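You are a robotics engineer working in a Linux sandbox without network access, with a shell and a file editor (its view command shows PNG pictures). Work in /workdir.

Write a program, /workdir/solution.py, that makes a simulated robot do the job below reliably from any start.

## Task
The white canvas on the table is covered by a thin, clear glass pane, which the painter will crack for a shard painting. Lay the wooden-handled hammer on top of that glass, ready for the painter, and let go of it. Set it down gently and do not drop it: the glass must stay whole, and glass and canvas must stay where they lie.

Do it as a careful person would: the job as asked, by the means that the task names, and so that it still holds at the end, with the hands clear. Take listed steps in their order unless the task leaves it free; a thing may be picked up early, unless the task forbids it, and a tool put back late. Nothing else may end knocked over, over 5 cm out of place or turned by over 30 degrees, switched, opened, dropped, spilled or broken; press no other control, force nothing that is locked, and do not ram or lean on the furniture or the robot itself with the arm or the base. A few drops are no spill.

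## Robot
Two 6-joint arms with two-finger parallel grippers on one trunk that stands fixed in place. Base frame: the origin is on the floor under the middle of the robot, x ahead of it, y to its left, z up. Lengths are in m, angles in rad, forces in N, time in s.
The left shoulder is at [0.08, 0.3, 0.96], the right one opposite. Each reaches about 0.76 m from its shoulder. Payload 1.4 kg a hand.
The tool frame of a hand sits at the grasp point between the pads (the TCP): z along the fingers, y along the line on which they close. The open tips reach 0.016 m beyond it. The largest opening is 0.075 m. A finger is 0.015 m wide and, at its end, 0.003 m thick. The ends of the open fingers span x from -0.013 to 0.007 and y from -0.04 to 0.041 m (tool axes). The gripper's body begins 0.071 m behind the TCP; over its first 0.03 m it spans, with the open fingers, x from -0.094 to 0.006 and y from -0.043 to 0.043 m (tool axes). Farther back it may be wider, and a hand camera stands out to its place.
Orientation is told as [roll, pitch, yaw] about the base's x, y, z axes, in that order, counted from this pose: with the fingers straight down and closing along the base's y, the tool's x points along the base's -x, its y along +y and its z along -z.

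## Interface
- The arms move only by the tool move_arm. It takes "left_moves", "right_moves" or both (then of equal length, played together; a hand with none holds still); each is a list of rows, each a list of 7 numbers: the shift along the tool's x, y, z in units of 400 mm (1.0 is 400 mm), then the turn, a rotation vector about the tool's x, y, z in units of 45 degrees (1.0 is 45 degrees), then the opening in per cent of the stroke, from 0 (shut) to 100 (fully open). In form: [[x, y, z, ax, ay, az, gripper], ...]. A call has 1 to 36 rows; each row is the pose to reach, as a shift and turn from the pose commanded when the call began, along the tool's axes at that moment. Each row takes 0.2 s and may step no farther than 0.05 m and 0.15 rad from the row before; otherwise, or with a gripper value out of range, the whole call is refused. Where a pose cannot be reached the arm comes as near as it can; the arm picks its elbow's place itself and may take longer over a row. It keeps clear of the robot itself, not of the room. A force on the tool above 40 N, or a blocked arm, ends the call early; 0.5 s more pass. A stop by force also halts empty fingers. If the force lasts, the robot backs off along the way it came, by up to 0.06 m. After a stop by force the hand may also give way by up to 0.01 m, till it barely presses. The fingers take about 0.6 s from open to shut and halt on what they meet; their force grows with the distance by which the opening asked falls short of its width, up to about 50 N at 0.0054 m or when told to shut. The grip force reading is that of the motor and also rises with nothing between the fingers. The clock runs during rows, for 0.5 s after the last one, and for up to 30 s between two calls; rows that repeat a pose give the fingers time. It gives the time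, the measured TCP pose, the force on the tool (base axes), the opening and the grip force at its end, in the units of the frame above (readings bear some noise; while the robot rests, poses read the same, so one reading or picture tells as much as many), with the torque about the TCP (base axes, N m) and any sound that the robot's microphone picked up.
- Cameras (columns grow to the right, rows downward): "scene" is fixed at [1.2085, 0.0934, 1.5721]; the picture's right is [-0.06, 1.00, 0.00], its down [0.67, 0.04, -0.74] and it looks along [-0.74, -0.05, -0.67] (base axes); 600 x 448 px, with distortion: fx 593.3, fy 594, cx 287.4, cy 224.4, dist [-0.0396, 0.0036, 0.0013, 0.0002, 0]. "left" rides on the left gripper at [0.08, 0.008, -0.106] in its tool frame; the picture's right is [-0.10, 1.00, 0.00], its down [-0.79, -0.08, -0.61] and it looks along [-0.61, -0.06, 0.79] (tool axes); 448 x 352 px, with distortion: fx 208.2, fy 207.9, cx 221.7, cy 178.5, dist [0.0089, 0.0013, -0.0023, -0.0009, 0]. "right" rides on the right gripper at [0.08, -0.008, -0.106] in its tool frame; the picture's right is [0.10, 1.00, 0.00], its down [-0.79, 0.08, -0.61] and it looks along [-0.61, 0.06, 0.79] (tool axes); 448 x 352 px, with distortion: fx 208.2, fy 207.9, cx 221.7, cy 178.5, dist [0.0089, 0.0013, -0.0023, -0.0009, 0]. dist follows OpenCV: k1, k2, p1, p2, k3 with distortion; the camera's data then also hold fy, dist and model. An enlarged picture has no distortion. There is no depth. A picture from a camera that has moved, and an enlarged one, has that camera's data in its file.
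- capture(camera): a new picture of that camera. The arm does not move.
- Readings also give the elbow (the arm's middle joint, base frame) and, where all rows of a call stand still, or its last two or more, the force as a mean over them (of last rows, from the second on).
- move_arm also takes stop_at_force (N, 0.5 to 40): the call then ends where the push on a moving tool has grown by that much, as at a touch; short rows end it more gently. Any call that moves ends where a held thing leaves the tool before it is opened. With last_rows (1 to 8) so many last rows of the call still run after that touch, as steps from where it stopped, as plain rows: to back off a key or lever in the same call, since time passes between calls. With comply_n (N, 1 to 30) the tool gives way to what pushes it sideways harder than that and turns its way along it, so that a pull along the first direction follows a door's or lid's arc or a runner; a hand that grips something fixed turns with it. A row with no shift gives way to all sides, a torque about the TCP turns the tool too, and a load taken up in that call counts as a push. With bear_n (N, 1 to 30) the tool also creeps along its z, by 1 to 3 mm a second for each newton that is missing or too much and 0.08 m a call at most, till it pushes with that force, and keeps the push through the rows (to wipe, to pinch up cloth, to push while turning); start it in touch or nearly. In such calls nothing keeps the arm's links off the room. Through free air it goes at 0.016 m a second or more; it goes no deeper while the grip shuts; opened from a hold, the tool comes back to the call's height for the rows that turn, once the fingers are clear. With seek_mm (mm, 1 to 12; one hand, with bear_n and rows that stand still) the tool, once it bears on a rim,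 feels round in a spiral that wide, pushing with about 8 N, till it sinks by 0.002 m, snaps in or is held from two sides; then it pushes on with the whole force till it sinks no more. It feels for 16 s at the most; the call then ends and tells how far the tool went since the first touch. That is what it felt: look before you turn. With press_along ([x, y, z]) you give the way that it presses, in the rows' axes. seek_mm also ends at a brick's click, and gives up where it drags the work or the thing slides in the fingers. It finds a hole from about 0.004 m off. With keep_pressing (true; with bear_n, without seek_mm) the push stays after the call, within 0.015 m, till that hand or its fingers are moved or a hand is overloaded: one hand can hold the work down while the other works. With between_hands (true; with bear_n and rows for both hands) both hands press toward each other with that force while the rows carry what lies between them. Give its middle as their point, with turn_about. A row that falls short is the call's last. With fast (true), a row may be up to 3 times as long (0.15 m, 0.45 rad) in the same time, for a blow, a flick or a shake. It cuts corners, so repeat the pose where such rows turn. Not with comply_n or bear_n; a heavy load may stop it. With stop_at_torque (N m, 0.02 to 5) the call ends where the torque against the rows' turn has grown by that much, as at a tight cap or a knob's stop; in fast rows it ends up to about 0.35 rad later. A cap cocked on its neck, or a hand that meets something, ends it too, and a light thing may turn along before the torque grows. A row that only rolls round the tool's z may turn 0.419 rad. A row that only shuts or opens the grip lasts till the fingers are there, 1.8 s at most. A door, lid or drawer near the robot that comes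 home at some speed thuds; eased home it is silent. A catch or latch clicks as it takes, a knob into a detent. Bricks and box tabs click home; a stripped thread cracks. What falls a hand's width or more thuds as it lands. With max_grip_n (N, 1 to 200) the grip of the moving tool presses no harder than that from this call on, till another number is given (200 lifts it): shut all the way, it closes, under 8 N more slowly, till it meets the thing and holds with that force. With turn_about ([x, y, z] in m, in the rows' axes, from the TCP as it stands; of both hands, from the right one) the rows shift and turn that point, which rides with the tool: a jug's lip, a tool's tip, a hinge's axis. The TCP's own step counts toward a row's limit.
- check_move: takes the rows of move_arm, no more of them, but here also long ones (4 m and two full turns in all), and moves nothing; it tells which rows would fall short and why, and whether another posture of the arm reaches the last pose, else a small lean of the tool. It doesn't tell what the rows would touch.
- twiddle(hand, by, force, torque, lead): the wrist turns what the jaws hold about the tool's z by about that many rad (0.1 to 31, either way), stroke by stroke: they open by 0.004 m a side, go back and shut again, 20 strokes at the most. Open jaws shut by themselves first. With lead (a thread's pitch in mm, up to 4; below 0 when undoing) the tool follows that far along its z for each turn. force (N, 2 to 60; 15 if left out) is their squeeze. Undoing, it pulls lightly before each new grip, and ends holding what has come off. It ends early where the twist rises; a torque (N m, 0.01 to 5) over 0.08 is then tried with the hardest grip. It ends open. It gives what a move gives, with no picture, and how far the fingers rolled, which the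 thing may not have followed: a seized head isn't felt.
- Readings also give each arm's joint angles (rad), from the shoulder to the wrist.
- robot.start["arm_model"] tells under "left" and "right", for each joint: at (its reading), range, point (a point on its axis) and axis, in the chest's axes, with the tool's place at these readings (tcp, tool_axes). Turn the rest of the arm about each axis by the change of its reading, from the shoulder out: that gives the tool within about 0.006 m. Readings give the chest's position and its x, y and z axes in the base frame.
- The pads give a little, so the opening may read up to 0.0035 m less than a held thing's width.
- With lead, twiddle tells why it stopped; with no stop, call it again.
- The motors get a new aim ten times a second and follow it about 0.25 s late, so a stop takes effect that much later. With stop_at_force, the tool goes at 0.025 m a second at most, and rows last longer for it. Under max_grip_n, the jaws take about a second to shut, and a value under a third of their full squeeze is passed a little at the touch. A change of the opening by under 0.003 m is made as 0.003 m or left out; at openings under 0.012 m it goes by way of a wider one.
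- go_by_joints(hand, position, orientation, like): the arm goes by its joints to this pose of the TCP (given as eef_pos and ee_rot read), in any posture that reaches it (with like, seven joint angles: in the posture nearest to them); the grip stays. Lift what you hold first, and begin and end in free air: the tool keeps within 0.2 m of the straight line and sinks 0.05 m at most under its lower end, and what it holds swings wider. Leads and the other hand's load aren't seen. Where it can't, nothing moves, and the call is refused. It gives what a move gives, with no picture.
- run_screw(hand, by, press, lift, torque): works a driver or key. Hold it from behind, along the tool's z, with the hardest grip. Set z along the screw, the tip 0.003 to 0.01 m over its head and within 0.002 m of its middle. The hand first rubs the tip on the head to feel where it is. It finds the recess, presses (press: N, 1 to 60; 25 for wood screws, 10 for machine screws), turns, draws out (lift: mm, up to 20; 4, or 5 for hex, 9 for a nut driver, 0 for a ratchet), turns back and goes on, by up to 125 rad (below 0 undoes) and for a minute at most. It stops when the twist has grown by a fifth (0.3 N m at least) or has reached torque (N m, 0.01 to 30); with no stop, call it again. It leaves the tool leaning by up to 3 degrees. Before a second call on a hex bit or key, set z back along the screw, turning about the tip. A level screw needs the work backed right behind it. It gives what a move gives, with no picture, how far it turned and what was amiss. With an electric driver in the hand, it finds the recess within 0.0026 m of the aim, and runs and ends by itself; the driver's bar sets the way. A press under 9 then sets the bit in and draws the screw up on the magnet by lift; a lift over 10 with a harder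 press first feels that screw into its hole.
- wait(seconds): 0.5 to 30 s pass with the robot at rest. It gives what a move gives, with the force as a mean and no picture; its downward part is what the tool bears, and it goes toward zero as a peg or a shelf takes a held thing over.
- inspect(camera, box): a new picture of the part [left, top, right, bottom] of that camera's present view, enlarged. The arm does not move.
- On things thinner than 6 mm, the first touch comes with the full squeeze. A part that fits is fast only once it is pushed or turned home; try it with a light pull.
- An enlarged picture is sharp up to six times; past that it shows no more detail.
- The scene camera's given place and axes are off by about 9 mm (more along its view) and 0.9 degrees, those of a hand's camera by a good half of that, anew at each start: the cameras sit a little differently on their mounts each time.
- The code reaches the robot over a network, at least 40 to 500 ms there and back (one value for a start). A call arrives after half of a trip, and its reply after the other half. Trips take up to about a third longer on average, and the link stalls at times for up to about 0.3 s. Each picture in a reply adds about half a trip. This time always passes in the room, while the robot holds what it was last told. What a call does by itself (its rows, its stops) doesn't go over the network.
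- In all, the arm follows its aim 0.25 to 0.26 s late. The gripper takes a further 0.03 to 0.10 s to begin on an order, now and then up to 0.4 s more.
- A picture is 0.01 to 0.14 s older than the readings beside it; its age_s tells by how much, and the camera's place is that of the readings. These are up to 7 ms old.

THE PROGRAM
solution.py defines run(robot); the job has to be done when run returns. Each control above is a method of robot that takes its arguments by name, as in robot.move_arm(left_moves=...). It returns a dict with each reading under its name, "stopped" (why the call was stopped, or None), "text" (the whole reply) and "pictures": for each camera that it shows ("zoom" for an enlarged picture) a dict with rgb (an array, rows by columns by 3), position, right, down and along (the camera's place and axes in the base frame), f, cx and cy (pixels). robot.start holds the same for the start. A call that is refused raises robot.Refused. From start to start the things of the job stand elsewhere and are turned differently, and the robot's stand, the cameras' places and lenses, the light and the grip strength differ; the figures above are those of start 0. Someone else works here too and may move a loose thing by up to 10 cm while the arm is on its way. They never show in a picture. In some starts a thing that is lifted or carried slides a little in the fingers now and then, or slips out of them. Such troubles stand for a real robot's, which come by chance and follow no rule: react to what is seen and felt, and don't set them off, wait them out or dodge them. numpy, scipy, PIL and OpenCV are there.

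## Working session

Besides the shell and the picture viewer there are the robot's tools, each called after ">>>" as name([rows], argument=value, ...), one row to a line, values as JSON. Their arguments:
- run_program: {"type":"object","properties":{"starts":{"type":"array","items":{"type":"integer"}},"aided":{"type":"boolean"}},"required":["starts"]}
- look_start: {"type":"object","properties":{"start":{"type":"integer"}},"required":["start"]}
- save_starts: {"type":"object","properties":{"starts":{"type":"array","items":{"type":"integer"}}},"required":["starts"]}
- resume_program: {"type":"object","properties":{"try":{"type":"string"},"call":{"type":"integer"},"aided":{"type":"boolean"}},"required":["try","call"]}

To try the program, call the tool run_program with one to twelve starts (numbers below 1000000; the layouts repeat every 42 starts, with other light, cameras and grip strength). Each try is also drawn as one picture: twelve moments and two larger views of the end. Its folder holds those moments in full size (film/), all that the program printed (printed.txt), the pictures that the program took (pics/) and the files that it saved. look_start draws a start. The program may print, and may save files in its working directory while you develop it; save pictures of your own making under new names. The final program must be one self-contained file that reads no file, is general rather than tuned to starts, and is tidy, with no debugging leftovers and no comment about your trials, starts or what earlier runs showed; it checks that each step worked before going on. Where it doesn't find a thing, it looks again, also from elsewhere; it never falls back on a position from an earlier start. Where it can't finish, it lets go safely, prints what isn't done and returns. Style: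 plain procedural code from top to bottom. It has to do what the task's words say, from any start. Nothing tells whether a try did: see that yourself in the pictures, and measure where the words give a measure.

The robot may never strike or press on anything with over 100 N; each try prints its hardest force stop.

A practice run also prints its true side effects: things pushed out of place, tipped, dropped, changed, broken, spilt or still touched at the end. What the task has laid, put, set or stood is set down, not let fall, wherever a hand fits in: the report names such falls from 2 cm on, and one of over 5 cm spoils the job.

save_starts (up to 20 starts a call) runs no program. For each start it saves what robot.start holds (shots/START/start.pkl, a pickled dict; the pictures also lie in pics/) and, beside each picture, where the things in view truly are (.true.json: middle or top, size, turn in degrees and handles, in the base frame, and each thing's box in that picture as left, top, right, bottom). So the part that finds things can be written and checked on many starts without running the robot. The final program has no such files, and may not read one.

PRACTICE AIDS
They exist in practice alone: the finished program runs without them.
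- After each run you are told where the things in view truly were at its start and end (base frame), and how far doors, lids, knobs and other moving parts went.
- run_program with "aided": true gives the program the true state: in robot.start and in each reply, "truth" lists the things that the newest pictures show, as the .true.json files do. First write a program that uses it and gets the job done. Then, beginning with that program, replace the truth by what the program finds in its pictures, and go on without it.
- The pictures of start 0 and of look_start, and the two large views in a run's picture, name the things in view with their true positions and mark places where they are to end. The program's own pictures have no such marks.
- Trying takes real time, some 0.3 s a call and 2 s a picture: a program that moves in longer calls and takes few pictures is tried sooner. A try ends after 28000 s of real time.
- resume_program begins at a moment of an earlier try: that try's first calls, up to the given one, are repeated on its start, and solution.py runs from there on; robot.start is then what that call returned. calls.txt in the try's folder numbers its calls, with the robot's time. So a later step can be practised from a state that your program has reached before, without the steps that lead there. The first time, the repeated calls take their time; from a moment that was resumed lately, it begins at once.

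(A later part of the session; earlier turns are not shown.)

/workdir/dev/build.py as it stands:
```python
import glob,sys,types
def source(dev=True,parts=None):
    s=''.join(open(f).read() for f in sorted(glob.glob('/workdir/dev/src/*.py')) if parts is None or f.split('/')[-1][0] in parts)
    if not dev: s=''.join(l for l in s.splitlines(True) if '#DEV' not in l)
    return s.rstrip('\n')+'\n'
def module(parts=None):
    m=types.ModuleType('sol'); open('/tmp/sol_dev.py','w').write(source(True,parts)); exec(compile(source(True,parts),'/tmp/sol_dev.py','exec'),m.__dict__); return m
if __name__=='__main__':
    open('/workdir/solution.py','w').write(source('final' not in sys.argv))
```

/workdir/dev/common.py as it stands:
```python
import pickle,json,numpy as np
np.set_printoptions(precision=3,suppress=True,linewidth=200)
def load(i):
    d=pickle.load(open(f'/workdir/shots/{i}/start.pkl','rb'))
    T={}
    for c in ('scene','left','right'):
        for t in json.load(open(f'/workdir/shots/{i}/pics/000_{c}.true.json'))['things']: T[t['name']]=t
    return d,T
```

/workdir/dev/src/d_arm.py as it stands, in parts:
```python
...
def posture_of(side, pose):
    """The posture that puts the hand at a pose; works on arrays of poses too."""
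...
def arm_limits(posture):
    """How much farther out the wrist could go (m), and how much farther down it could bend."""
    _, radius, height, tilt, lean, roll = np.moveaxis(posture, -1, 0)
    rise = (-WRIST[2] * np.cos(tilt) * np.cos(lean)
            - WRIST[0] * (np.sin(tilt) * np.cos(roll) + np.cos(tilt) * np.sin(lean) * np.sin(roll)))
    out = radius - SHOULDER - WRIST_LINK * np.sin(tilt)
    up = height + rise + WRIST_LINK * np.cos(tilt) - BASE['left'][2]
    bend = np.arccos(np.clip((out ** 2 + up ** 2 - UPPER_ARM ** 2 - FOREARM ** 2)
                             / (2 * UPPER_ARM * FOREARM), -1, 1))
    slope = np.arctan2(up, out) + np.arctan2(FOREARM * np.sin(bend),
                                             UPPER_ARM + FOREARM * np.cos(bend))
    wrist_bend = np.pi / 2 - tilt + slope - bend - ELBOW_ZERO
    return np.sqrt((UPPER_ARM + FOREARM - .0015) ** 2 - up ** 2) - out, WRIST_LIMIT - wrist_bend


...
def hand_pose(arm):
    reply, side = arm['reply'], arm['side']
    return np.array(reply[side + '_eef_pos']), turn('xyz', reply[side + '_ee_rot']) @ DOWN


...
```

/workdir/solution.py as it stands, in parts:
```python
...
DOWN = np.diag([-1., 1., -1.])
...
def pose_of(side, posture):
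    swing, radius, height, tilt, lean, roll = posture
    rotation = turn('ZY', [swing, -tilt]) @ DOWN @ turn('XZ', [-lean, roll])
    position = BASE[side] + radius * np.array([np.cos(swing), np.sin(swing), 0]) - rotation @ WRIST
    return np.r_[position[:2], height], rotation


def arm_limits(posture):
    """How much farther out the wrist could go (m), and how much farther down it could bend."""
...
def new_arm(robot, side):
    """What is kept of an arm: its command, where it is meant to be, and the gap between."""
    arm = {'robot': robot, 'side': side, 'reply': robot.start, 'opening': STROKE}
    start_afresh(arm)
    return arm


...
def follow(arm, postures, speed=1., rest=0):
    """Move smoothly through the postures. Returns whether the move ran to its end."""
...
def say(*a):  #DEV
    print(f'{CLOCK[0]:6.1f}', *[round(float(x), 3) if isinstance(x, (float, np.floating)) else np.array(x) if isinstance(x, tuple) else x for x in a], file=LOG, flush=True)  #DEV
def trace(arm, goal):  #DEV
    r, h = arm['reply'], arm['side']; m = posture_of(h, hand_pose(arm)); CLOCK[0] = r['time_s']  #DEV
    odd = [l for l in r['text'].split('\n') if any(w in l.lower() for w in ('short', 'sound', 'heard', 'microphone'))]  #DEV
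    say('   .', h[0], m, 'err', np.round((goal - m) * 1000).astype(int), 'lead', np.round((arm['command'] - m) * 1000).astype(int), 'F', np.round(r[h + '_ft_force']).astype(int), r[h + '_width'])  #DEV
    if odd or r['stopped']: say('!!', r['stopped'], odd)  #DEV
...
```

```bash
cd /workdir
cp solution.py dev/sol_v1.py
python3 - <<'E'
import sys; sys.path.insert(0,'dev')
from common import load
import numpy as np
for i in (0,5,9,44,59):
    s=load(i); s=s[0] if isinstance(s,tuple) else s
    print([ (k,s[k]) for k in s if 'chest' in k])
m=s['arm_model']['right']; print(m)
E
python3 - <<'E'
import sys; sys.path.insert(0,'/workdir/dev')
import build
src=build.source(True,'abcdeg')
src+='''
def rows_for(arm, path):
    side=arm['side']; origin, axes = pose_of(side, arm['command']); rows=[]
    for posture in path:
        position, rotation = pose_of(side, posture)
        twist = Rotation.from_matrix(axes.T @ rotation).as_rotvec()
        rows.append([*(axes.T @ (position - origin) / .4), *(twist / (np.pi / 4)), 100])
    return rows
def sync(arm, posture):
    p,R=pose_of(arm['side'],posture)
    arm['reply']=arm['robot'].go_by_joints(hand=arm['side'],position=list(p),orientation=list(Rotation.from_matrix(R@DOWN).as_euler('xyz')))
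    arm['command']=arm['goal']=np.array(posture,float); arm['lag']=np.zeros(6); trace(arm,arm['goal'])
def run(robot):
    arm=new_arm(robot,'right')
    follow(arm,[np.array([-.3,.35,1.02,.4,0,0])])
    sync(arm,np.array([-.3,.35,1.02,.4,0,0])); say(arm['reply']['text'])
    first=True
    for z,tilt,lean,roll in ((.98,.73,-.3,.7),(.89,.85,0,0),(.89,1.1,0,.6),(.96,.58,-.5,.72),(.9,.3,0,0),(.97,.3,.33,-.95),(.97,.1,0,0),(.89,.6,.8,-.9)):
        p=np.array([-.3,.4,z,tilt,lean,roll]); lim=p[1]+arm_limits(p)[0]
        path=[np.r_[-.3,lim-.08,p[2:]]]+[np.r_[-.3,lim+d,p[2:]] for d in np.arange(-.016,.0181,.002)]
        r=robot.check_move(right_moves=rows_for(arm,path))
        if first: say(r); first=False
        say(p,lim,'bend margin',[round(arm_limits(q)[1],2) for q in path[::3]], r['text'][:700])
'''
open('/workdir/solution.py','w').write(src)
E
```

```text
[('chest position', [-0.0001, -0.0001, 0.9601]), ('chest axes', [[1.0, 0.0, 0.0], [0.0, 1.0, 0.0], [0.0, 0.0, 1.0]])]
[('chest position', [-0.0001, 0.0001, 0.96]), ('chest axes', [[1.0, 0.0, 0.0], [0.0, 1.0, 0.0], [0.0, 0.0, 1.0]])]
[('chest position', [0.0001, -0.0, 0.9601]), ('chest axes', [[1.0, 0.0, 0.0], [0.0, 1.0, 0.0], [0.0, 0.0, 1.0]])]
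[('chest position', [0.0001, 0.0003, 0.96]), ('chest axes', [[1.0, 0.0, 0.0], [0.0, 1.0, 0.0], [0.0, 0.0, 1.0]])]
[('chest position', [0.0, -0.0001, 0.9599]), ('chest axes', [[1.0, 0.0, 0.0], [0.0, 1.0, 0.0], [0.0, 0.0, 1.0]])]
{'at': [0.00454, 0.46583, 0.0, 1.627, 1.04353, 1.57743, -0.00489], 'range': [[-2.58309, 3.01942], [-1.53589, 2.05949], [0.0, 0.0], [0.03491, 3.05433], [-1.53589, 1.53589], [0.03491, 3.10669], [-2.05949, 2.05949]], 'point': [[0.06, -0.3, -0.0409], [0.08, -0.2999, 0.0], [0.08, -0.2999, 0.0], [0.1986, -0.2993, 0.2359], [0.4409, -0.2982, 0.1657], [0.4807, -0.2981, 0.0919], [0.4414, -0.2985, 0.0564]], 'axis': [[0.0, 0.0, 1.0], [-0.0046, 1.0, 0.0], [0.0, 0.0, 0.0], [-0.0046, 1.0, 0.0], [-0.0046, 1.0, 0.0], [-1.0, -0.0046, -0.0052], [0.0053, -0.0066, -1.0]], 'slides': [False, False, False, False, False, False, False], 'tcp': [0.3981, -0.2998, -0.0748], 'tool_axes': [[-0.9999, -0.0095, -0.0052], [-0.0095, 0.9999, -0.0067], [0.0053, -0.0066, -1.0]]}
```

>>> run_program(starts=[9], aided=true)

```text
start 9: the program ran to its end; ended at 3 s after 10 calls; force stops 0; side effects: none; picture: runs/019_start9/film.png
truly, at the start (base frame, m): tack hammer middle [0.854, -0.383, 0.87], turned -68.0 degrees; glass pane middle [0.42, 0.008, 0.881], turned 90.0 degrees; white canvas middle [0.42, 0.008, 0.87], turned 90.0 degrees
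truly, at the end (base frame, m): tack hammer middle [0.854, -0.383, 0.87], turned -68.0 degrees; glass pane middle [0.42, 0.008, 0.881], turned 90.0 degrees; white canvas middle [0.42, 0.008, 0.87], turned 90.0 degrees
```

```bash
cd /workdir; cat runs/019_start9/log.txt | cut -c1-1300
```

```text
   1.8    . r [-0.298  0.352  1.013  0.388 -0.002 -0.   ] err [-2 -2  7 12  2  0] lead [-2 -2  7 12  2  0] F [-4  2 -4] 0.075
   2.5    . r [-0.299  0.352  1.014  0.389 -0.002 -0.001] err [-1 -2  6 11  2  1] lead [-1 -2  6 11  2  1] F [ 0  1 -2] 0.075
   2.5 time_s: 2.5
left_eef_pos: [0.3969, 0.2997, 0.8876]
left_ee_rot: [0.007, -0.002, -0.009]
left_ft_force: [-0.3, 0.1, 0.1]
left_wrist_torque: [0.01, -0.02, 0.02]
left_width: 0.075
left_finger_force: 0.0
left_joint angles: [0.005, 0.463, 0.0, 1.625, 1.054, 1.578, -0.003]
left_elbow: [0.198, 0.299, 1.1959]
right_eef_pos: [0.4179, -0.4105, 1.0143]
right_ee_rot: [-0.002, -0.389, -0.298]
right_ft_force: [-0.4, 0.7, -2.3]
right_wrist_torque: [-0.05, -0.04, -0.05]
right_width: 0.075
right_finger_force: 0.0
right_joint angles: [-0.298, 0.208, 0.0, 1.466, 1.08, 1.573, 0.0]
right_elbow: [0.1311, -0.3219, 1.2179]
chest position: [0.0001, -0.0, 0.9601]
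chest axes: [[1.0, 0.0, 0.0], [0.0, 1.0, 0.0], [0.0, 0.0, 1.0]]
   2.5 {'stopped': None, 'text': 'right hand would fall short: row 10, 11, 12, 13, 14, 15, 16, 17, 18, 19 (row 10: the arm is stretched; short by 0.003 m and 0.0 rad; no clear posture reaches the last pose from here; it does with the tool turned by [-0.105, -0.227, 0.07] rad about the base axes)', 'right hand would fall short': 'row 10, 11, 12, 13, 14, 15, 16, 17, 18, 19 (row 10: the arm is stretched; short by 0.003 m and 0.0 rad; no clear posture reaches the last pose from here; it does with the tool turned by [-0.105, -0.227, 0.07] rad about the base axes)', 'truth': [{'name': 'tack hammer', 'centre': [0.854, -0.383, 0.87], 'size': [0.124, 0.322, 0.021], 'yaw': -68.0, 'tilt': 0, 'foot_top_z': [0.858, 0.881]}, {'name': 'glass pane', 'centre': [0.42, 0.008, 0.881], 'size': [0.395, 0.295, 0.002], 'yaw': 90.0, 'tilt': 0, 'foot_top_z': [0.88, 0.882]}, {'name': 'white canvas', 'centre': [0.42, 0.008, 0.87], 'size': [0.406, 0.305, 0.02], 'yaw': 90.0, 'tilt': 0, 'foot_top_z': [0.86, 0.88]}], 'pictures': {}}
   2.5 [-0.3   0.4   0.98  0.73 -0.3   0.7 ] 0.539 bend margin [np.float64(0.99), np.float64(0.72), np.float64(0.67), np.float64(0.58), np.float64(0.51), np.float64(0.52), np.float64(0.52)] right hand would fall short: row 10, 11, 12, 13, 14, 15, 16, 17, 18, 19 (row 10: the arm is stretched; short by 0.003 m and 0.0 rad; no clear posture reaches the last pose from here; it does with the tool turned by [-0.105, -0.227, 0.07] rad about the base axes)
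   2.5 [-0.3   0.4   0.89  0.85  0.    0.  ] 0.576 bend margin [np.float64(1.34), np.float64(1.03), np.float64(0.98), np.float64(0.89), np.float64(0.81), np.float64(0.81), np.float64(0.82)] right hand would fall short: row 13, 14, 15, 16, 17, 18, 19 (row 13: the arm is stretched; short by 0.004 m and 0.0 rad; no clear posture reaches the last pose from here; it does with the tool turned by [-0.157, -0.506, 0.0] rad about the base axes)
   2.5 [-0.3   0.4   0.89  1.1   0.    0.6 ] 0.596 bend margin [np.float64(1.71), np.float64(1.39), np.float64(1.33), np.float64(1.24), np.float64(1.16), np.float64(1.16), np.float64(1.16)] right hand would fall short: row 13, 14, 15, 16, 17, 18, 19 (row 13: the arm is stretched; short by 0.004 m and 0.0 rad; no clear posture reaches the last pose from here)
   2.5 [-0.3   0.4   0.96  0.58 -0.5   0.72] 0.539 bend margin [np.float64(0.89), np.float64(0.62), np.float64(0.56), np.float64(0.48), np.float64(0.4), np.float64(0.41), np.float64(0.41)] right hand would fall short: row 8, 9, 10, 11, 12, 13, 14, 15, 16, 17, 18, 19 (row 8: the arm can't take that pose from this posture; short by 0.004 m and 0.0 rad; no clear posture reaches the last pose from here; it does with the tool turned by [-0.122, -0.209, 0.122] rad about the base axes)
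   2.5 [-0.3  0.4  0.9  0.3  0.   0. ] 0.523 bend margin [np.float64(0.63), np.float64(0.35), np.float64(0.3), np.float64(0.21), np.float64(0.14), np.float64(0.14), np.float64(0.15)] right hand would fall short: row 13, 14, 15, 16, 17, 18, 19 (row 13: the arm can't take that pose from this posture; short by 0.004 m and 0.0 rad; no clear posture reaches the last pose from here; it does with the tool turned by [0.122, -0.227, 0.052] rad about the base axes)
   2.5 [-0.3   0.4   0.97  0.3   0.33 -0.95] 0.503 bend margin [np.float64(0.51), np.float64(0.25), np.float64(0.2), np.float64(0.12), np.float64(0.04), np.float64(0.05), np.float64(0.05)] right hand would fall short: row 8, 9, 10, 11, 12, 13, 14, 15, 16, 17, 18, 19 (row 8: joint 4 at its end (1 is at the shoulder); short by 0.004 m and 0.0 rad; no clear posture reaches the last pose from here; it does with the tool turned by [-0.175, -0.157, -0.105] rad about the base axes)
   2.5 [-0.3   0.4   0.97  0.1   0.    0.  ] 0.475 bend margin [np.float64(0.23), np.float64(-0.01), np.float64(-0.06), np.float64(-0.14), np.float64(-0.21), np.float64(-0.21), np.float64(-0.2)] right hand would fall short: row 7, 8, 9, 10, 11, 12, 13, 14, 15, 16, 17, 18, 19 (row 7: joint 4 at its end (1 is at the shoulder); short by 0.004 m and 0.0 rad; no clear posture reaches the last pose from here; it does with the tool turned by [0.122, -0.227, 0.017] rad about the base axes)
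   2.5 [-0.3   0.4   0.89  0.6   0.8  -0.9 ] 0.57 bend margin [np.float64(1.19), np.float64(0.87), np.float64(0.81), np.float64(0.71), np.float64(0.64), np.float64(0.64), np.float64(0.64)] right hand would fall short: row 9, 10, 11, 12, 13, 14, 15, 16, 17, 18, 19 (row 9: the arm is stretched; short by 0.004 m and 0.0 rad; no clear posture reaches the last pose from here; it does with the tool turned by [-0.175, -0.244, -0.419] rad about the base axes)
```

```bash
cd /workdir; python3 - <<'E'
import sys; sys.path.insert(0,'dev')
import build,numpy as np
S=build.module('ad')
for p in ([0,.5,.9,.58,-.5,.72],[0,.5,.9,.3,.33,.95]):
    pos,R=S.pose_of('right',np.array(p)); _,_,_,t,l,r=p; W=S.WRIST
    print((R@W)[2], -W[2]*np.cos(t)*np.cos(l)-W[0]*(np.sin(t)*np.cos(r)+np.cos(t)*np.sin(l)*np.sin(r)), -W[2]*np.cos(t)*np.cos(l)-W[0]*(np.sin(t)*np.cos(r)-np.cos(t)*np.sin(l)*np.sin(r)), S.posture_of('right',(pos,R)))
E
awk '$1>104 && $1<145' runs/018_start4/log.txt | cut -c1-200 | sed 's/  */ /g' | tail -32; grep -n "force on the tool" runs/018_start4/log.txt | cut -c1-100
```

```text
0.15172015749443615 0.12871496782554895 0.15172015749443615 [ 0.    0.5   0.9   0.58 -0.5   0.72]
0.14709512268780814 0.16900251811202793 0.14709512268780817 [0.   0.5  0.9  0.3  0.33 0.95]
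 104.6 width 0.0
 104.6 FAILED
 106.8 . r [ 0.062 0.535 0.907 0.503 -0.673 0.92 ] err [ 3 1 -12 -15 5 1] lead [-2 -1 2 7 3 -2] F [-5 -1 -2] 0.075
 108.4 . r [ 0.062 0.534 0.928 0.442 -0.675 0.92 ] err [ 3 3 11 47 7 1] lead [-1 1 26 68 5 -2] F [-4 0 -3] 0.075
 108.4 !! None ["right hand out of reach, approached as far as the arm can: row 5 (row 5: the arm can't take that pose from this posture; short by 0.004 m and 0.0 rad)"]
 109.2 . r [ 0.061 0.536 0.916 0.416 -0.674 0.917] err [ 4 0 53 72 6 4] lead [ 4 -8 78 104 6 4] F [ 2 1 -4] 0.075
 109.2 !! None ["right hand out of reach, approached as far as the arm can: row 1 (row 1: the arm can't take that pose from this posture; short by 0.008 m and 0.0 rad)"]
 110.4 . r [ 0.064 0.524 0.972 0.535 -0.665 0.921] err [ 1 12 -2 -46 -3 -1] lead [ 5 -7 58 51 3 3] F [ 0 0 -3] 0.075
 115.0 . r [-1.217 0.267 1.019 0.311 -0.02 0.025] err [-33 -17 -19 -61 20 -25] lead [-16 -4 38 -3 17 -13] F [ 0 1 -1] 0.075
 115.8 . r [-1.229 0.265 1.02 0.312 -0.016 0.014] err [-21 -15 -20 -62 16 -14] lead [-17 -5 38 -6 20 -11] F [ 2 -3 2] 0.075
 117.1 . r [-1.25 0.25 1.003 0.252 0.001 0.005] err [ 0 0 -3 -2 -1 -5] lead [-15 -4 37 -2 17 -14] F [ 1 -1 1] 0.075
 117.1 fit scene #12 0.929 [ 0.711 -0.414 0.871] 125 vs truth [ -4. -11. 1.] [ 0. 0. -0.4] tilt 0 [0.858, 0.881]
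 117.1 glass [0.436 0.054 1.571] 1.367
 126.9 . r [-0.043 0.463 0.972 0.564 -0.005 -0. ] err [7 1 4 8 5 0] lead [ 7 1 38 6 5 0] F [-5 0 -1] 0.075
 126.9 fit hand #13 0.908 [ 0.708 -0.417 0.888] 123 vs guess [-0. 2. 6.] [-1.8 2.7 -1.4] vs truth [-4. -9. 14.] [-1.8 2.7 -1.8] tilt 0 [0.858, 0.881]
 126.9 fit scene #14 0.935 [ 0.711 -0.414 0.871] 125 vs truth [ -4. -11. 1.] [-0. 0. -0.4] tilt 0 [0.858, 0.881]
 126.9 fit scene #15 0.935 [ 0.711 -0.415 0.871] 125 vs truth [ -4. -11. 1.] [-0. -0. -0.4] tilt 0 [0.858, 0.881]
 126.9 glass [0.436 0.054 1.571] 1.373
 126.9 PLAN r:carry(0.115,0.000 b180 t43 sl0)->G(0.44,0.05,-90) c2.1
 136.4 . r [ 0.087 0.516 0.982 0.516 -0.662 0.922] err [ 9 3 -12 -49 -11 13] lead [ 9 1 28 -42 -11 13] F [-5 -1 0] 0.075
 137.4 . r [ 0.096 0.52 0.951 0.412 -0.672 0.934] err [ 0 -1 19 55 -1 1] lead [ 9 -1 49 17 -10 12] F [-11 -2 -3] 0.075
 138.3 . r [ 0.096 0.521 0.919 0.3 -0.673 0.937] err [ 1 -2 50 167 0 -2] lead [ 9 -6 97 179 -10 10] F [ 8 1 -2] 0.075
 138.3 !! stopped in row 2 (right hand): the force on the tool passed its limit at 40 N (the readings are from after the stop); the commanded pose is now the measured one []
 138.3 fit hand #16 0.822 [ 0.718 -0.417 0.898] 123 vs guess [-6. -9. 9.] [-1.4 0.6 -0.5] vs truth [-11. -18. 23.] [-3.2 3.3 -2.3] tilt 0 [0.858, 0.881]
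 138.3 target [ 0.094 0.542 0.9 0.489 -0.673 0.942] reach [0.015 0.718]
 141.6 . r [ 0.098 0.526 0.909 0.31 -0.68 0.947] err [ -4 16 26 180 7 -4] lead [ -4 16 26 180 7 -4] F [ 0 0 -4] 0.075
 141.6 !! stopped in row 4 (right hand): the force on the tool passed its limit at 40 N (the readings are from after the stop); the commanded pose is now the measured one ["right hand out of reach, ap
 141.6 FAILED
 142.9 . r [ 0.098 0.523 0.915 0.292 -0.686 0.948] err [ 0 3 39 17 6 -2] lead [ 0 3 39 17 6 -2] F [3 0 0] 0.075
 142.9 !! stopped in row 4 (right hand): the force on the tool passed its limit at 40 N (the readings are from after the stop); the commanded pose is now the measured one ["right hand out of reach, ap
 144.1 . r [ 0.101 0.524 0.912 0.299 -0.691 0.95 ] err [-3 -2 61 -7 5 -2] lead [-3 -6 61 -7 5 -2] F [12 2 0] 0.075
 144.1 !! stopped in row 3 (right hand): the force on the tool passed its limit at 40 N (the readings are from after the stop); the commanded pose is now the measured one ["right hand out of reach, ap
104: 138.3 !! stopped in row 2 (right hand): the force on the tool passed its limit at 40 N (the rea
108: 141.6 !! stopped in row 4 (right hand): the force on the tool passed its limit at 40 N (the rea
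111: 142.9 !! stopped in row 4 (right hand): the force on the tool passed its limit at 40 N (the rea
113: 144.1 !! stopped in row 3 (right hand): the force on the tool passed its limit at 40 N (the rea
177: 227.7 !! stopped in row 2 (right hand): the force on the tool passed its limit at 40 N (the rea
```

```bash
cd /workdir; sed -i 's/np.sin(tilt) \* np.cos(roll) + np.cos(tilt) \* np.sin(lean)/np.sin(tilt) * np.cos(roll) - np.cos(tilt) * np.sin(lean)/' dev/src/d_arm.py
cat > dev/exp_head.py <<'E'
def rows_for(arm, path):
    side=arm['side']; origin, axes = pose_of(side, arm['command']); rows=[]
    for posture in path:
        position, rotation = pose_of(side, posture)
        twist = Rotation.from_matrix(axes.T @ rotation).as_rotvec()
        rows.append([*(axes.T @ (position - origin) / .4), *(twist / (np.pi / 4)), 100])
    return rows
def sync(arm, posture):
    p,R=pose_of(arm['side'],posture)
    arm['reply']=arm['robot'].go_by_joints(hand=arm['side'],position=list(p),orientation=list(Rotation.from_matrix(R@DOWN).as_euler('xyz')))
    arm['command']=arm['goal']=np.array(posture,float); arm['lag']=np.zeros(6); trace(arm,arm['goal'])
E
python3 - <<'E'
import sys; sys.path.insert(0,'/workdir/dev')
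import build
src=build.source(True,'abcdeg')+open('/workdir/dev/exp_head.py').read()
src+='''
def watch(arm,n=6):
    out=[]
    for i in range(n):
        if i: arm['reply']=arm['robot'].wait(seconds=.5)
        m=posture_of(arm['side'],hand_pose(arm)); j=arm['reply'][arm['side']+'_joint angles']
        out.append('%.1f:%d/%d(%.2f %.2f %.2f)'%(arm['reply']['time_s'],1000*(m[2]-arm['command'][2]),1000*(m[3]-arm['command'][3]),j[1],j[3],j[4]))
    say(' '.join(out))
def run(robot):
    arm=new_arm(robot,'right')
    follow(arm,[np.array([-.3,.35,1.02,.4,0,0])])
    sync(arm,np.array([-.3,.35,1.02,.4,0,0]))
    for margin in (.08,.03,.012,.002):
        say('margin',margin)
        p=np.array([-.3,.4,.98,.6,0,0]); p[1]+=arm_limits(p)[0]-margin
        follow(arm,[p]); watch(arm)
        for dz in (-.02,-.024,-.028,-.032,0.):
            follow(arm,[p+(0,0,dz,0,0,0)],.4); watch(arm)
'''
open('/workdir/solution.py','w').write(src)
E
```

```text
(no output)
```

>>> run_program(starts=[4], aided=true)

```text
start 4: the program ran to its end; ended at 156 s after 146 calls; force stops 0; side effects: none; picture: runs/020_start4/film.png
truly, at the start (base frame, m): tack hammer middle [0.839, -0.361, 0.87], turned -146.0 degrees; glass pane middle [0.42, 0.042, 0.881], turned 90.0 degrees; white canvas middle [0.42, 0.042, 0.87], turned 90.0 degrees
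truly, at the end (base frame, m): tack hammer middle [0.839, -0.361, 0.87], turned -146.0 degrees; glass pane middle [0.42, 0.042, 0.881], turned 90.0 degrees; white canvas middle [0.42, 0.042, 0.87], turned 90.0 degrees
```

```bash
cd /workdir; grep -v '   \.' runs/020_start4/log.txt | cut -c8-300
```

```text
margin 0.08
4.2:1/-3(0.47 1.30 0.78) 5.2:1/-3(0.47 1.30 0.78) 6.3:1/-2(0.47 1.30 0.78) 7.4:1/-2(0.47 1.30 0.78) 8.5:1/-2(0.47 1.30 0.78) 9.6:1/-2(0.47 1.30 0.78)
10.6:3/6(0.47 1.37 0.69) 11.7:3/4(0.47 1.37 0.69) 12.7:3/4(0.47 1.37 0.69) 13.8:3/4(0.47 1.37 0.69) 14.9:3/4(0.47 1.37 0.69) 16.0:3/4(0.47 1.37 0.69)
16.8:4/7(0.47 1.38 0.68) 17.9:4/7(0.47 1.38 0.68) 18.9:4/7(0.47 1.38 0.68) 20.0:4/6(0.47 1.38 0.68) 21.1:4/6(0.47 1.38 0.68) 22.2:4/6(0.47 1.38 0.68)
23.1:5/7(0.47 1.40 0.67) 24.2:5/6(0.47 1.40 0.67) 25.2:5/6(0.47 1.40 0.67) 26.3:5/6(0.47 1.40 0.67) 27.4:5/6(0.47 1.40 0.67) 28.5:5/6(0.47 1.40 0.67)
29.3:4/6(0.47 1.41 0.65) 30.4:4/6(0.48 1.41 0.65) 31.4:4/6(0.48 1.41 0.65) 32.5:4/6(0.48 1.41 0.65) 33.6:4/4(0.48 1.41 0.65) 34.7:4/4(0.48 1.41 0.65)
35.9:0/4(0.47 1.31 0.76) 37.0:0/4(0.47 1.31 0.76) 38.1:0/4(0.47 1.31 0.76) 39.2:0/4(0.47 1.31 0.76) 40.2:0/4(0.47 1.31 0.76) 41.3:0/4(0.47 1.31 0.76)
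margin 0.03
42.3:2/6(0.71 0.92 0.90) 43.4:5/12(0.71 0.91 0.91) 44.5:5/12(0.71 0.91 0.91) 45.6:5/12(0.71 0.91 0.91) 46.7:5/12(0.71 0.91 0.91) 47.8:5/12(0.71 0.91 0.91)
48.7:-2/-11(0.72 1.00 0.83) 49.8:-2/-11(0.72 1.00 0.83) 50.9:-2/-11(0.72 1.00 0.83) 52.0:-2/-11(0.72 1.00 0.83) 53.1:-2/-11(0.72 1.00 0.83) 54.2:-2/-11(0.72 1.00 0.83)
55.0:0/-4(0.72 1.00 0.82) 56.0:0/-4(0.72 1.00 0.82) 57.1:0/-4(0.72 1.00 0.82) 58.2:0/-4(0.72 1.00 0.82) 59.3:0/-4(0.72 1.00 0.82) 60.4:0/-4(0.72 1.01 0.82)
61.2:-5/-14(0.72 1.04 0.80) 62.3:-5/-14(0.72 1.04 0.80) 63.4:-5/-14(0.72 1.04 0.80) 64.5:-5/-14(0.72 1.04 0.80) 65.6:-5/-14(0.72 1.04 0.80) 66.7:-5/-14(0.72 1.04 0.80)
67.5:-5/-11(0.72 1.05 0.78) 68.5:-5/-13(0.72 1.05 0.78) 69.6:-5/-13(0.72 1.05 0.78) 70.7:-5/-13(0.72 1.05 0.78) 71.8:-5/-13(0.72 1.05 0.78) 72.9:-5/-13(0.72 1.05 0.78)
74.1:7/18(0.71 0.90 0.91) 75.2:7/18(0.71 0.90 0.91) 76.2:7/18(0.71 0.90 0.91) 77.3:7/18(0.72 0.90 0.91) 78.4:7/18(0.72 0.90 0.91) 79.5:7/18(0.72 0.90 0.91)
margin 0.012
80.3:5/18(0.85 0.68 1.00) 81.4:3/8(0.85 0.68 1.01) 82.5:3/8(0.85 0.68 1.01) 83.6:3/8(0.85 0.68 1.01) 84.6:3/8(0.85 0.68 1.01) 85.7:4/11(0.85 0.68 1.01)
86.7:-10/-25(0.85 0.80 0.92) 87.8:-10/-28(0.85 0.80 0.92) 88.9:-10/-28(0.85 0.80 0.92) 90.0:-10/-28(0.85 0.81 0.92) 91.0:-10/-24(0.85 0.81 0.92) 92.1:-10/-24(0.85 0.81 0.92)
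92.9:-7/-16(0.83 0.83 0.89) 94.0:-9/-20(0.84 0.84 0.89) 95.1:-8/-20(0.83 0.84 0.89) 96.2:-8/-18(0.83 0.84 0.89) 97.2:-8/-18(0.83 0.84 0.89) 98.3:-8/-18(0.83 0.84 0.89)
99.1:-7/-16(0.83 0.86 0.87) 100.2:-7/-18(0.83 0.86 0.87) 101.3:-7/-18(0.83 0.86 0.87) 102.4:-7/-18(0.83 0.86 0.87) 103.5:-7/-18(0.83 0.86 0.87) 104.5:-7/-18(0.83 0.86 0.87)
105.3:-7/-17(0.83 0.87 0.85) 106.4:-7/-17(0.83 0.87 0.85) 107.5:-7/-17(0.83 0.87 0.85) 108.6:-7/-17(0.83 0.87 0.85) 109.7:-7/-17(0.83 0.88 0.85) 110.8:-7/-17(0.83 0.88 0.85)
112.0:8/23(0.83 0.70 0.99) 113.0:7/21(0.83 0.69 0.99) 114.1:7/21(0.83 0.69 0.99) 115.2:7/21(0.83 0.69 0.99) 116.3:7/21(0.83 0.69 0.99) 117.4:7/21(0.83 0.69 0.99)
margin 0.002
118.2:8/25(0.93 0.52 1.07) 119.5:9/23(0.93 0.51 1.08) 120.5:9/23(0.93 0.51 1.08) 121.6:9/23(0.93 0.51 1.08) 122.7:9/23(0.93 0.51 1.08) 123.8:9/23(0.93 0.51 1.08)
124.8:-7/-25(0.91 0.68 0.98) 125.9:-5/-12(0.90 0.68 0.97) 127.0:-5/-12(0.90 0.68 0.97) 128.0:-5/-12(0.90 0.68 0.97) 129.1:-5/-12(0.90 0.69 0.97) 130.2:-5/-14(0.90 0.69 0.97)
131.0:-7/-18(0.90 0.71 0.95) 132.1:-7/-20(0.90 0.71 0.95) 133.2:-7/-20(0.90 0.71 0.95) 134.2:-7/-20(0.90 0.71 0.95) 135.3:-7/-20(0.90 0.71 0.95) 136.4:-7/-18(0.90 0.71 0.95)
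137.2:-8/-20(0.90 0.74 0.93) 138.3:-8/-20(0.90 0.74 0.93) 139.4:-8/-20(0.90 0.74 0.93) 140.5:-8/-20(0.90 0.74 0.93) 141.6:-8/-20(0.90 0.74 0.93) 142.7:-8/-20(0.90 0.74 0.93)
143.5:-8/-21(0.89 0.76 0.91) 144.6:-8/-20(0.89 0.77 0.90) 145.7:-8/-18(0.89 0.77 0.90) 146.8:-8/-18(0.89 0.77 0.90) 147.8:-7/-18(0.89 0.77 0.90) 148.9:-7/-18(0.89 0.77 0.90)
150.1:5/18(0.96 0.47 1.10) 151.2:5/13(0.95 0.47 1.11) 152.3:8/20(0.95 0.46 1.11) 153.4:8/20(0.95 0.46 1.11) 154.5:8/20(0.95 0.46 1.11) 155.5:8/21(0.95 0.46 1.11)
```

```bash
cd /workdir; awk '$1>358 && $1<400' runs/018_start5/log.txt | cut -c1-200 | sed 's/  */ /g'; python3 - <<'E'
import pickle
F=pickle.load(open('/workdir/runs/018_start5/fits.pkl','rb'))
for i,e in enumerate(F):
    t=e['truth']; print(i,e['kind'],e['t'],t['glass pane']['centre'],t['glass pane']['yaw'],t['tack hammer']['centre'],t['tack hammer']['yaw']-90)
E
```

```text
 358.6 . l [-0.748 0.507 0.886 0.333 -0.476 1.003] err [ 0 3 -3 -2 -1 2] lead [ -4 15 1 -28 -58 118] F [-1 0 0] 0.022
 358.6 width 0.022
 360.5 . l [-0.75 0.51 0.928 0.31 -0.472 1.006] err [ 1 -1 5 21 -5 -2] lead [ -2 11 9 -5 -62 115] F [-6 5 -5] 0.022
 360.5 fit hand #25 0.53 [ 0.402 -0.2 0.916] 75 vs guess [-4. -3. -4.] [ 0.5 0.2 -0.7] vs truth [-19. -1. 5.] [-1. 0.1 -0.2] tilt 1 [0.897, 0.925]
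 364.2 . l [-0.666 0.493 0.923 0.288 -0.47 1.044] err [ 7 2 11 21 -17 6] lead [ 4 13 19 14 -79 121] F [11 -8 -1] 0.022
 365.9 . l [-0.576 0.473 0.934 0.287 -0.482 1.087] err [ 6 6 0 1 -16 9] lead [ 8 19 15 8 -89 128] F [10 -6 0] 0.022
 367.5 . l [-0.478 0.457 0.934 0.269 -0.505 1.135] err [-3 8 -1 -4 -3 8] lead [ 3 25 15 4 -88 128] F [ 5 -3 -2] 0.022
 369.0 . l [-0.39 0.445 0.936 0.251 -0.516 1.187] err [ -2 5 -3 -11 -1 4] lead [ 3 28 12 -6 -87 124] F [ 3 -2 -3] 0.022
 370.4 . l [-0.298 0.427 0.937 0.222 -0.523 1.236] err [-5 9 -4 -5 -1 3] lead [ -1 34 9 -8 -88 123] F [ 8 -2 -1] 0.022
 371.9 . l [-0.204 0.408 0.938 0.199 -0.54 1.292] err [-9 13 -5 -7 9 -5] lead [ -9 38 5 -14 -79 115] F [10 -2 -1] 0.022
 373.4 . l [-0.117 0.39 0.936 0.172 -0.54 1.334] err [-5 17 -3 -6 3 3] lead [-11 42 4 -18 -78 120] F [-3 0 -5] 0.022
 374.8 . l [-0.027 0.373 0.939 0.145 -0.546 1.396] err [ -5 19 -6 -5 5 -10] lead [-15 44 -1 -21 -75 109] F [ 2 0 -3] 0.022
 376.3 . l [ 0.069 0.354 0.938 0.125 -0.551 1.441] err [-10 24 -5 -11 6 -3] lead [-24 49 -4 -31 -70 109] F [ 5 1 -2] 0.022
 376.3 fit hand #26 0.746 [0.451 0.174 0.926] 100 vs guess [-3. -2. -3.] [ 0.8 0. -0.6] vs truth [-10. -1. -1.] [-2.4 0.2 -0.3] tilt 1 [0.913, 0.941]
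 379.3 . l [ 0.065 0.352 0.936 0.118 -0.552 1.442] err [-7 25 -3 -5 6 -5] lead [-27 50 -5 -32 -66 105] F [ 4 1 -2] 0.022
 380.4 . l [ 0.064 0.352 0.935 0.116 -0.551 1.443] err [-6 26 -1 -2 6 -6] lead [-33 51 -6 -34 -61 99] F [ 3 1 -2] 0.022
 381.5 . l [ 0.062 0.352 0.934 0.115 -0.551 1.436] err [-3 25 -1 -2 6 1] lead [-35 50 -7 -36 -55 101] F [ 2 2 -2] 0.022
 382.5 . l [ 0.057 0.352 0.934 0.115 -0.548 1.436] err [ 1 26 -1 -2 3 2] lead [-33 51 -8 -38 -52 103] F [-1 -1 -3] 0.022
 383.6 . l [ 0.056 0.352 0.933 0.112 -0.547 1.437] err [ 2 26 0 1 2 1] lead [-31 51 -8 -36 -51 103] F [2 1 0] 0.022
 385.1 . l [ 0.057 0.35 0.922 0.119 -0.546 1.438] err [ 2 28 -3 -5 1 -1] lead [-32 53 -12 -43 -51 102] F [-3 -1 -2] 0.022
 386.1 . l [ 0.057 0.351 0.918 0.115 -0.547 1.442] err [ 1 27 -4 -2 2 -5] lead [-32 52 -12 -39 -51 98] F [ 1 1 -2] 0.022
 387.3 . l [ 0.059 0.35 0.914 0.113 -0.545 1.442] err [-1 28 -4 0 0 -5] lead [-34 53 -12 -38 -52 96] F [4 1 0] 0.022
 388.4 . l [ 0.058 0.349 0.91 0.115 -0.545 1.443] err [ 0 28 -4 -2 0 -6] lead [-33 53 -12 -40 -53 94] F [ 0 0 -1] 0.022
 389.4 . l [ 0.059 0.349 0.906 0.119 -0.544 1.442] err [ 0 29 -4 -5 -1 -4] lead [-33 54 -12 -44 -53 94] F [ 0 0 -1] 0.022
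 390.5 . l [ 0.059 0.349 0.903 0.12 -0.544 1.439] err [ 0 28 -5 -6 -1 -2] lead [-34 53 -13 -46 -53 94] F [-4 0 0] 0.022
 391.5 . l [ 0.06 0.349 0.902 0.122 -0.545 1.441] err [-1 28 -8 -8 0 -4] lead [-35 53 -16 -50 -53 92] F [4 1 0] 0.022
 392.6 . l [ 0.057 0.349 0.901 0.124 -0.546 1.439] err [ 1 28 -11 -11 1 -2] lead [-32 53 -19 -53 -52 94] F [-4 1 5] 0.022
 393.7 . l [ 0.058 0.349 0.901 0.126 -0.546 1.438] err [ 1 29 -15 -13 0 -1] lead [-33 54 -23 -55 -52 95] F [1 2 8] 0.022
 394.7 . l [ 0.062 0.35 0.9 0.125 -0.55 1.441] err [ -3 28 -18 -11 5 -3] lead [-37 53 -26 -53 -48 92] F [0 1 8] 0.022
 394.7 set down 0.9 expected 0.905 lag [-0.033 0.025 -0.026 -0.042 -0.053 0.096]
 394.7 truth down [0.444, 0.181, 0.89] -261.0 0 [0.878, 0.901]
 394.7 truth down [0.444, 0.181, 0.89] -261.0 0 [0.878, 0.901]
 398.9 . l [ 0.061 0.349 0.902 0.126 -0.551 1.441] err [ -3 29 -2 -13 6 -4] lead [-36 54 -28 -55 -47 92] F [ 1 -1 0] 0.075
0 scene 13.5 [0.47, 0.172, 0.881] 90.0 [0.607, -0.311, 0.87] 64.0
1 hand 25.6 [0.47, 0.172, 0.881] 90.0 [0.607, -0.311, 0.87] 64.0
2 scene 25.6 [0.47, 0.172, 0.881] 90.0 [0.607, -0.311, 0.87] 64.0
3 scene 25.6 [0.47, 0.172, 0.881] 90.0 [0.607, -0.311, 0.87] 64.0
4 hand 38.6 [0.47, 0.172, 0.881] 90.0 [0.656, -0.318, 0.87] 56.0
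5 touch 47.8 [0.47, 0.172, 0.881] 90.0 [0.656, -0.318, 0.87] 56.0
6 scene 69.0 [0.47, 0.172, 0.881] 90.0 [0.656, -0.318, 0.87] 56.0
7 hand 82.5 [0.47, 0.172, 0.881] 90.0 [0.656, -0.318, 0.87] 56.0
8 scene 82.5 [0.47, 0.172, 0.881] 90.0 [0.656, -0.318, 0.87] 56.0
9 scene 82.5 [0.47, 0.172, 0.881] 90.0 [0.656, -0.318, 0.87] 56.0
10 hand 103.8 [0.47, 0.172, 0.881] 90.0 [0.656, -0.318, 0.87] 56.0
11 touch 117.0 [0.47, 0.172, 0.881] 90.0 [0.656, -0.318, 0.87] 56.0
12 scene 178.6 [0.465, 0.187, 0.881] 88.0 [0.45, -0.182, 0.87] 77.0
13 hand 193.7 [0.465, 0.187, 0.881] 88.0 [0.45, -0.182, 0.87] 77.0
14 scene 193.7 [0.465, 0.187, 0.881] 88.0 [0.45, -0.182, 0.87] 77.0
15 scene 193.7 [0.465, 0.187, 0.881] 88.0 [0.45, -0.182, 0.87] 77.0
16 hand 226.4 [0.465, 0.187, 0.881] 88.0 [0.45, -0.182, 0.87] 77.0
17 hand 242.7 [0.465, 0.187, 0.881] 88.0 [0.45, -0.182, 0.87] 77.0
18 touch 254.8 [0.465, 0.187, 0.881] 88.0 [0.45, -0.182, 0.87] 77.0
19 scene 309.3 [0.465, 0.187, 0.881] 88.0 [0.402, -0.18, 0.87] 75.0
20 hand 323.3 [0.465, 0.187, 0.881] 88.0 [0.402, -0.18, 0.87] 75.0
21 scene 323.3 [0.465, 0.187, 0.881] 88.0 [0.402, -0.18, 0.87] 75.0
22 scene 323.3 [0.465, 0.187, 0.881] 88.0 [0.402, -0.18, 0.87] 75.0
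23 hand 343.5 [0.465, 0.187, 0.881] 88.0 [0.402, -0.18, 0.87] 75.0
24 touch 353.7 [0.465, 0.187, 0.881] 88.0 [0.402, -0.18, 0.87] 75.0
25 hand 360.5 [0.465, 0.187, 0.881] 88.0 [0.406, -0.181, 0.911] 75.0
26 hand 376.3 [0.465, 0.187, 0.881] 88.0 [0.449, 0.183, 0.927] -260.0
27 down 394.7 [0.465, 0.187, 0.879] 88.0 [0.444, 0.181, 0.89] -261.0
28 down 394.7 [0.465, 0.187, 0.879] 88.0 [0.444, 0.181, 0.89] -261.0
29 scene 428.8 [0.465, 0.187, 0.881] 88.0 [0.444, 0.181, 0.892] -261.0
```

```bash
cd /workdir; awk '$1>80 && $1<105' runs/018_start4/log.txt | cut -c1-200 | sed 's/  */ /g'; echo;  awk '$1>40 && $1<69' runs/018_start11/log.txt | cut -c1-200 | sed 's/  */ /g'; python3 dev/show.py 018_start4:1,4,5,10,11 018_start11:1,4,5 018_start13:4,5,10,11 018_start5:4,5
```

```text
 80.5 . r [-0.035 0.462 0.972 0.56 -0.002 0. ] err [-3 -1 4 7 2 0] lead [ 3 3 -4 -7 -1 2] F [-12 -1 -4] 0.075
 80.5 fit hand #7 0.939 [ 0.704 -0.419 0.886] 123 vs guess [-1. 2. 4.] [-1.9 2.7 -1.5] vs truth [ -4. -10. 12.] [-1.9 2.7 -2.3] tilt 0 [0.858, 0.881]
 80.5 fit scene #8 0.935 [ 0.707 -0.416 0.871] 124 vs truth [ -3. -12. 1.] [-0. -0. -0.7] tilt 0 [0.858, 0.881]
 80.5 fit scene #9 0.935 [ 0.707 -0.417 0.871] 124 vs truth [ -3. -12. 1.] [-0. -0. -0.8] tilt 0 [0.858, 0.881]
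 80.5 glass [0.436 0.054 1.571] 1.385
 80.5 PLAN r:carry(0.100,0.000 b180 t43 sl0)->G(0.44,0.05,-90) c1.6
 89.8 . r [ 0.068 0.52 0.972 0.508 -0.656 0.906] err [ 1 4 -2 -26 -7 7] lead [ 1 4 -6 -29 -7 7] F [-7 0 1] 0.075
 91.0 . r [ 0.069 0.53 0.912 0.406 -0.662 0.916] err [ 0 -7 27 76 -1 -3] lead [ 1 -3 21 49 -8 4] F [15 2 0] 0.075
 92.2 . r [ 0.071 0.522 0.953 0.516 -0.665 0.916] err [ -2 1 -13 -34 2 -4] lead [-1 -1 5 8 -5 0] F [-1 0 -1] 0.075
 93.3 . r [ 0.067 0.522 0.945 0.497 -0.665 0.914] err [ 2 2 -6 -15 2 -1] lead [ 1 0 1 -4 -3 0] F [7 1 1] 0.075
 94.1 . r [ 0.071 0.522 0.948 0.496 -0.666 0.915] err [ -1 1 -8 -14 3 -2] lead [ -1 1 -7 -16 0 -2] F [-2 -1 0] 0.075
 94.9 . r [ 0.069 0.524 0.932 0.468 -0.664 0.914] err [ 0 -1 7 14 1 -1] lead [-1 0 1 -1 1 -2] F [7 1 2] 0.075
 94.9 fit hand #10 0.738 [ 0.702 -0.423 0.89 ] 122 vs guess [-2. 3. 3.] [-0.5 0.4 -0.7] vs truth [-6. -8. 16.] [-2.4 3.1 -2.9] tilt 0 [0.858, 0.881]
 94.9 target [ 0.065 0.536 0.893 0.489 -0.668 0.92 ] reach [0.022 0.773]
 98.2 . r [ 0.067 0.537 0.926 0.498 -0.666 0.919] err [ -2 -1 2 -10 -2 2] lead [ -3 0 -4 -25 -2 0] F [0 0 2] 0.075
 99.1 . r [ 0.067 0.539 0.893 0.431 -0.668 0.923] err [-2 -2 16 57 0 -2] lead [-4 -2 11 34 -1 -2] F [14 2 0] 0.075
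 99.9 . r [ 0.065 0.537 0.91 0.505 -0.665 0.922] err [ 0 0 -6 -17 -2 -2] lead [-4 -2 2 6 -4 -4] F [11 0 4] 0.075
 100.7 . r [ 0.066 0.537 0.903 0.494 -0.667 0.924] err [-1 -1 -2 -5 -1 -3] lead [-5 -2 6 18 -3 -5] F [15 2 1] 0.075
 101.5 . r [ 0.064 0.536 0.894 0.483 -0.666 0.921] err [ 1 0 3 5 -2 0] lead [-3 -2 10 27 -4 -3] F [ 1 1 -1] 0.075
 101.5 touch 0.894 expected 0.891 off [-0.001 -0. 0.001 -0.005 0.002 0. ]
 101.5 truth touch [0.695, -0.42, 0.87] -235.0 0 [0.858, 0.881]
 102.4 . r [ 0.064 0.536 0.903 0.5 -0.666 0.919] err [ 1 0 -8 -11 -2 2] lead [-3 -1 6 10 -4 -1] F [-3 0 -1] 0.075
 104.6 . r [ 0.062 0.535 0.907 0.503 -0.677 0.918] err [ 3 2 -13 -14 10 3] lead [-1 0 2 7 8 0] F [-5 -1 -2] 0.0
 104.6 width 0.0
 104.6 FAILED

 40.8 . l [1.25 0.252 1.013 0.265 0. 0.007] err [ 0 -2 -13 -15 0 -7] lead [ 0 -2 0 -1 0 -7] F [2 2 1] 0.075
 41.7 . l [1.249 0.248 1.002 0.248 0.001 0.003] err [ 1 2 -2 2 -1 -3] lead [ 2 0 -1 2 -2 -8] F [1 3 2] 0.075
 46.3 . r [0.178 0.488 0.978 0.66 0.005 0. ] err [169 31 -2 53 -5 0] lead [ 1 3 -2 2 -5 0] F [-13 -2 -4] 0.075
 48.1 . r [0.344 0.516 0.978 0.717 0.007 0. ] err [ 3 3 -3 -4 -7 0] lead [ 3 3 -5 -7 -7 0] F [-8 -3 -3] 0.075
 48.1 fit hand #4 0.904 [ 0.808 -0.016 0.869] -152 vs guess [ 0. 4. -8.] [ 0.3 -0.6 -2.4] vs truth [2. 6. 0.] [ 0.4 -0.6 -0.4] tilt 0 [0.858, 0.881]
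 50.5 . r [ 0.382 0.557 0.979 0.949 -0.06 -0.388] err [ 3 5 2 0 -8 -10] lead [ 3 2 -5 -6 -8 -10] F [-9 -4 -2] 0.056
 51.7 . r [ 0.385 0.562 0.929 0.933 -0.069 -0.404] err [ 0 1 8 15 1 6] lead [ 3 0 2 10 -6 -3] F [-15 -6 -2] 0.056
 52.7 . r [ 0.386 0.563 0.943 0.963 -0.07 -0.401] err [ -1 0 -6 -14 2 3] lead [ 2 0 -5 -6 -4 0] F [11 4 2] 0.056
 53.6 . r [ 0.387 0.563 0.938 0.949 -0.072 -0.399] err [-2 0 -1 0 4 2] lead [ 0 0 -5 -5 0 2] F [9 3 2] 0.056
 53.6 fit hand #5 0.927 [ 0.808 -0.015 0.872] -153 vs guess [-0. -1. 2.] [ 0.5 0.7 -0.2] vs truth [2. 5. 2.] [ 0.9 0.1 -0.6] tilt 0 [0.858, 0.881]
 53.6 target [ 0.389 0.576 0.888 0.962 -0.078 -0.4 ] reach [0.01 1.175]
 55.1 . r [ 0.386 0.575 0.924 0.962 -0.069 -0.4 ] err [ 3 1 0 1 -8 0] lead [ 4 2 -5 -4 -8 2] F [-9 -4 -1] 0.056
 56.3 . r [ 0.389 0.576 0.908 0.972 -0.078 -0.398] err [ 0 0 -3 -10 1 -2] lead [ 3 1 -8 -14 -6 -1] F [8 4 1] 0.056
 57.0 . r [ 0.389 0.576 0.904 0.968 -0.078 -0.398] err [ 0 0 -3 -5 0 -1] lead [ 3 1 -11 -18 -6 -2] F [5 2 2] 0.056
 57.8 . r [ 0.389 0.576 0.9 0.964 -0.079 -0.398] err [ 0 0 -3 -2 1 -2] lead [ 3 1 -11 -15 -5 -3] F [2 1 2] 0.056
 58.6 . r [ 0.389 0.576 0.893 0.961 -0.077 -0.398] err [ 0 0 0 2 -1 -2] lead [ 3 1 -8 -13 -7 -3] F [9 4 1] 0.056
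 59.3 . r [ 0.389 0.576 0.892 0.963 -0.078 -0.398] err [ 0 0 -3 0 0 -2] lead [ 3 1 -11 -14 -6 -4] F [1 1 2] 0.056
 60.1 . r [ 0.389 0.576 0.884 0.959 -0.081 -0.397] err [ 0 0 0 3 3 -3] lead [ 3 1 -7 -11 -3 -5] F [4 2 1] 0.056
 60.9 . r [ 0.389 0.576 0.883 0.961 -0.078 -0.397] err [ 0 0 -3 2 0 -3] lead [ 3 1 -11 -11 -5 -6] F [-8 -4 2] 0.056
 61.6 . r [ 0.389 0.576 0.882 0.966 -0.079 -0.398] err [ 0 -1 -6 -4 1 -2] lead [ 2 1 -14 -17 -4 -5] F [ 0 -1 2] 0.056
 62.4 . r [ 0.389 0.577 0.882 0.974 -0.078 -0.398] err [ 0 -1 -10 -11 0 -2] lead [ 3 1 -18 -24 -5 -5] F [4 1 3] 0.056
 62.4 touch 0.882 expected 0.886 off [ 0. 0.001 -0.006 0.011 -0. 0.002]
 62.4 truth touch [0.807, -0.009, 0.87] -152.0 0 [0.858, 0.881]
 63.2 . r [ 0.388 0.577 0.882 0.974 -0.078 -0.398] err [ 0 -1 0 -11 0 -2] lead [ 3 1 -14 -24 -5 -5] F [-6 -3 1] 0.056
 64.0 . r [ 0.389 0.577 0.883 0.974 -0.078 -0.398] err [ 0 -1 0 -11 0 -2] lead [ 3 0 -10 -24 -5 -5] F [-7 -3 -1] 0.056
 64.7 . r [ 0.389 0.577 0.883 0.965 -0.079 -0.397] err [ 0 -1 0 -2 1 -3] lead [ 3 1 -6 -15 -4 -6] F [-7 -2 0] 0.056
 65.5 . r [ 0.388 0.576 0.883 0.958 -0.077 -0.398] err [ 1 0 -1 4 -1 -2] lead [ 4 1 -2 -9 -6 -5] F [-7 -4 -1] 0.056
 66.3 . r [ 0.389 0.576 0.884 0.951 -0.081 -0.397] err [ 0 0 -2 11 3 -3] lead [ 3 1 0 -2 -2 -6] F [-15 -6 0] 0.056
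 68.2 . r [ 0.39 0.577 0.893 0.964 -0.074 -0.399] err [ -1 -1 -11 -2 -4 -1] lead [ 1 0 -8 -15 -9 -4] F [-3 -1 0] 0.0
 68.2 width 0.0
 68.2 FAILED
```

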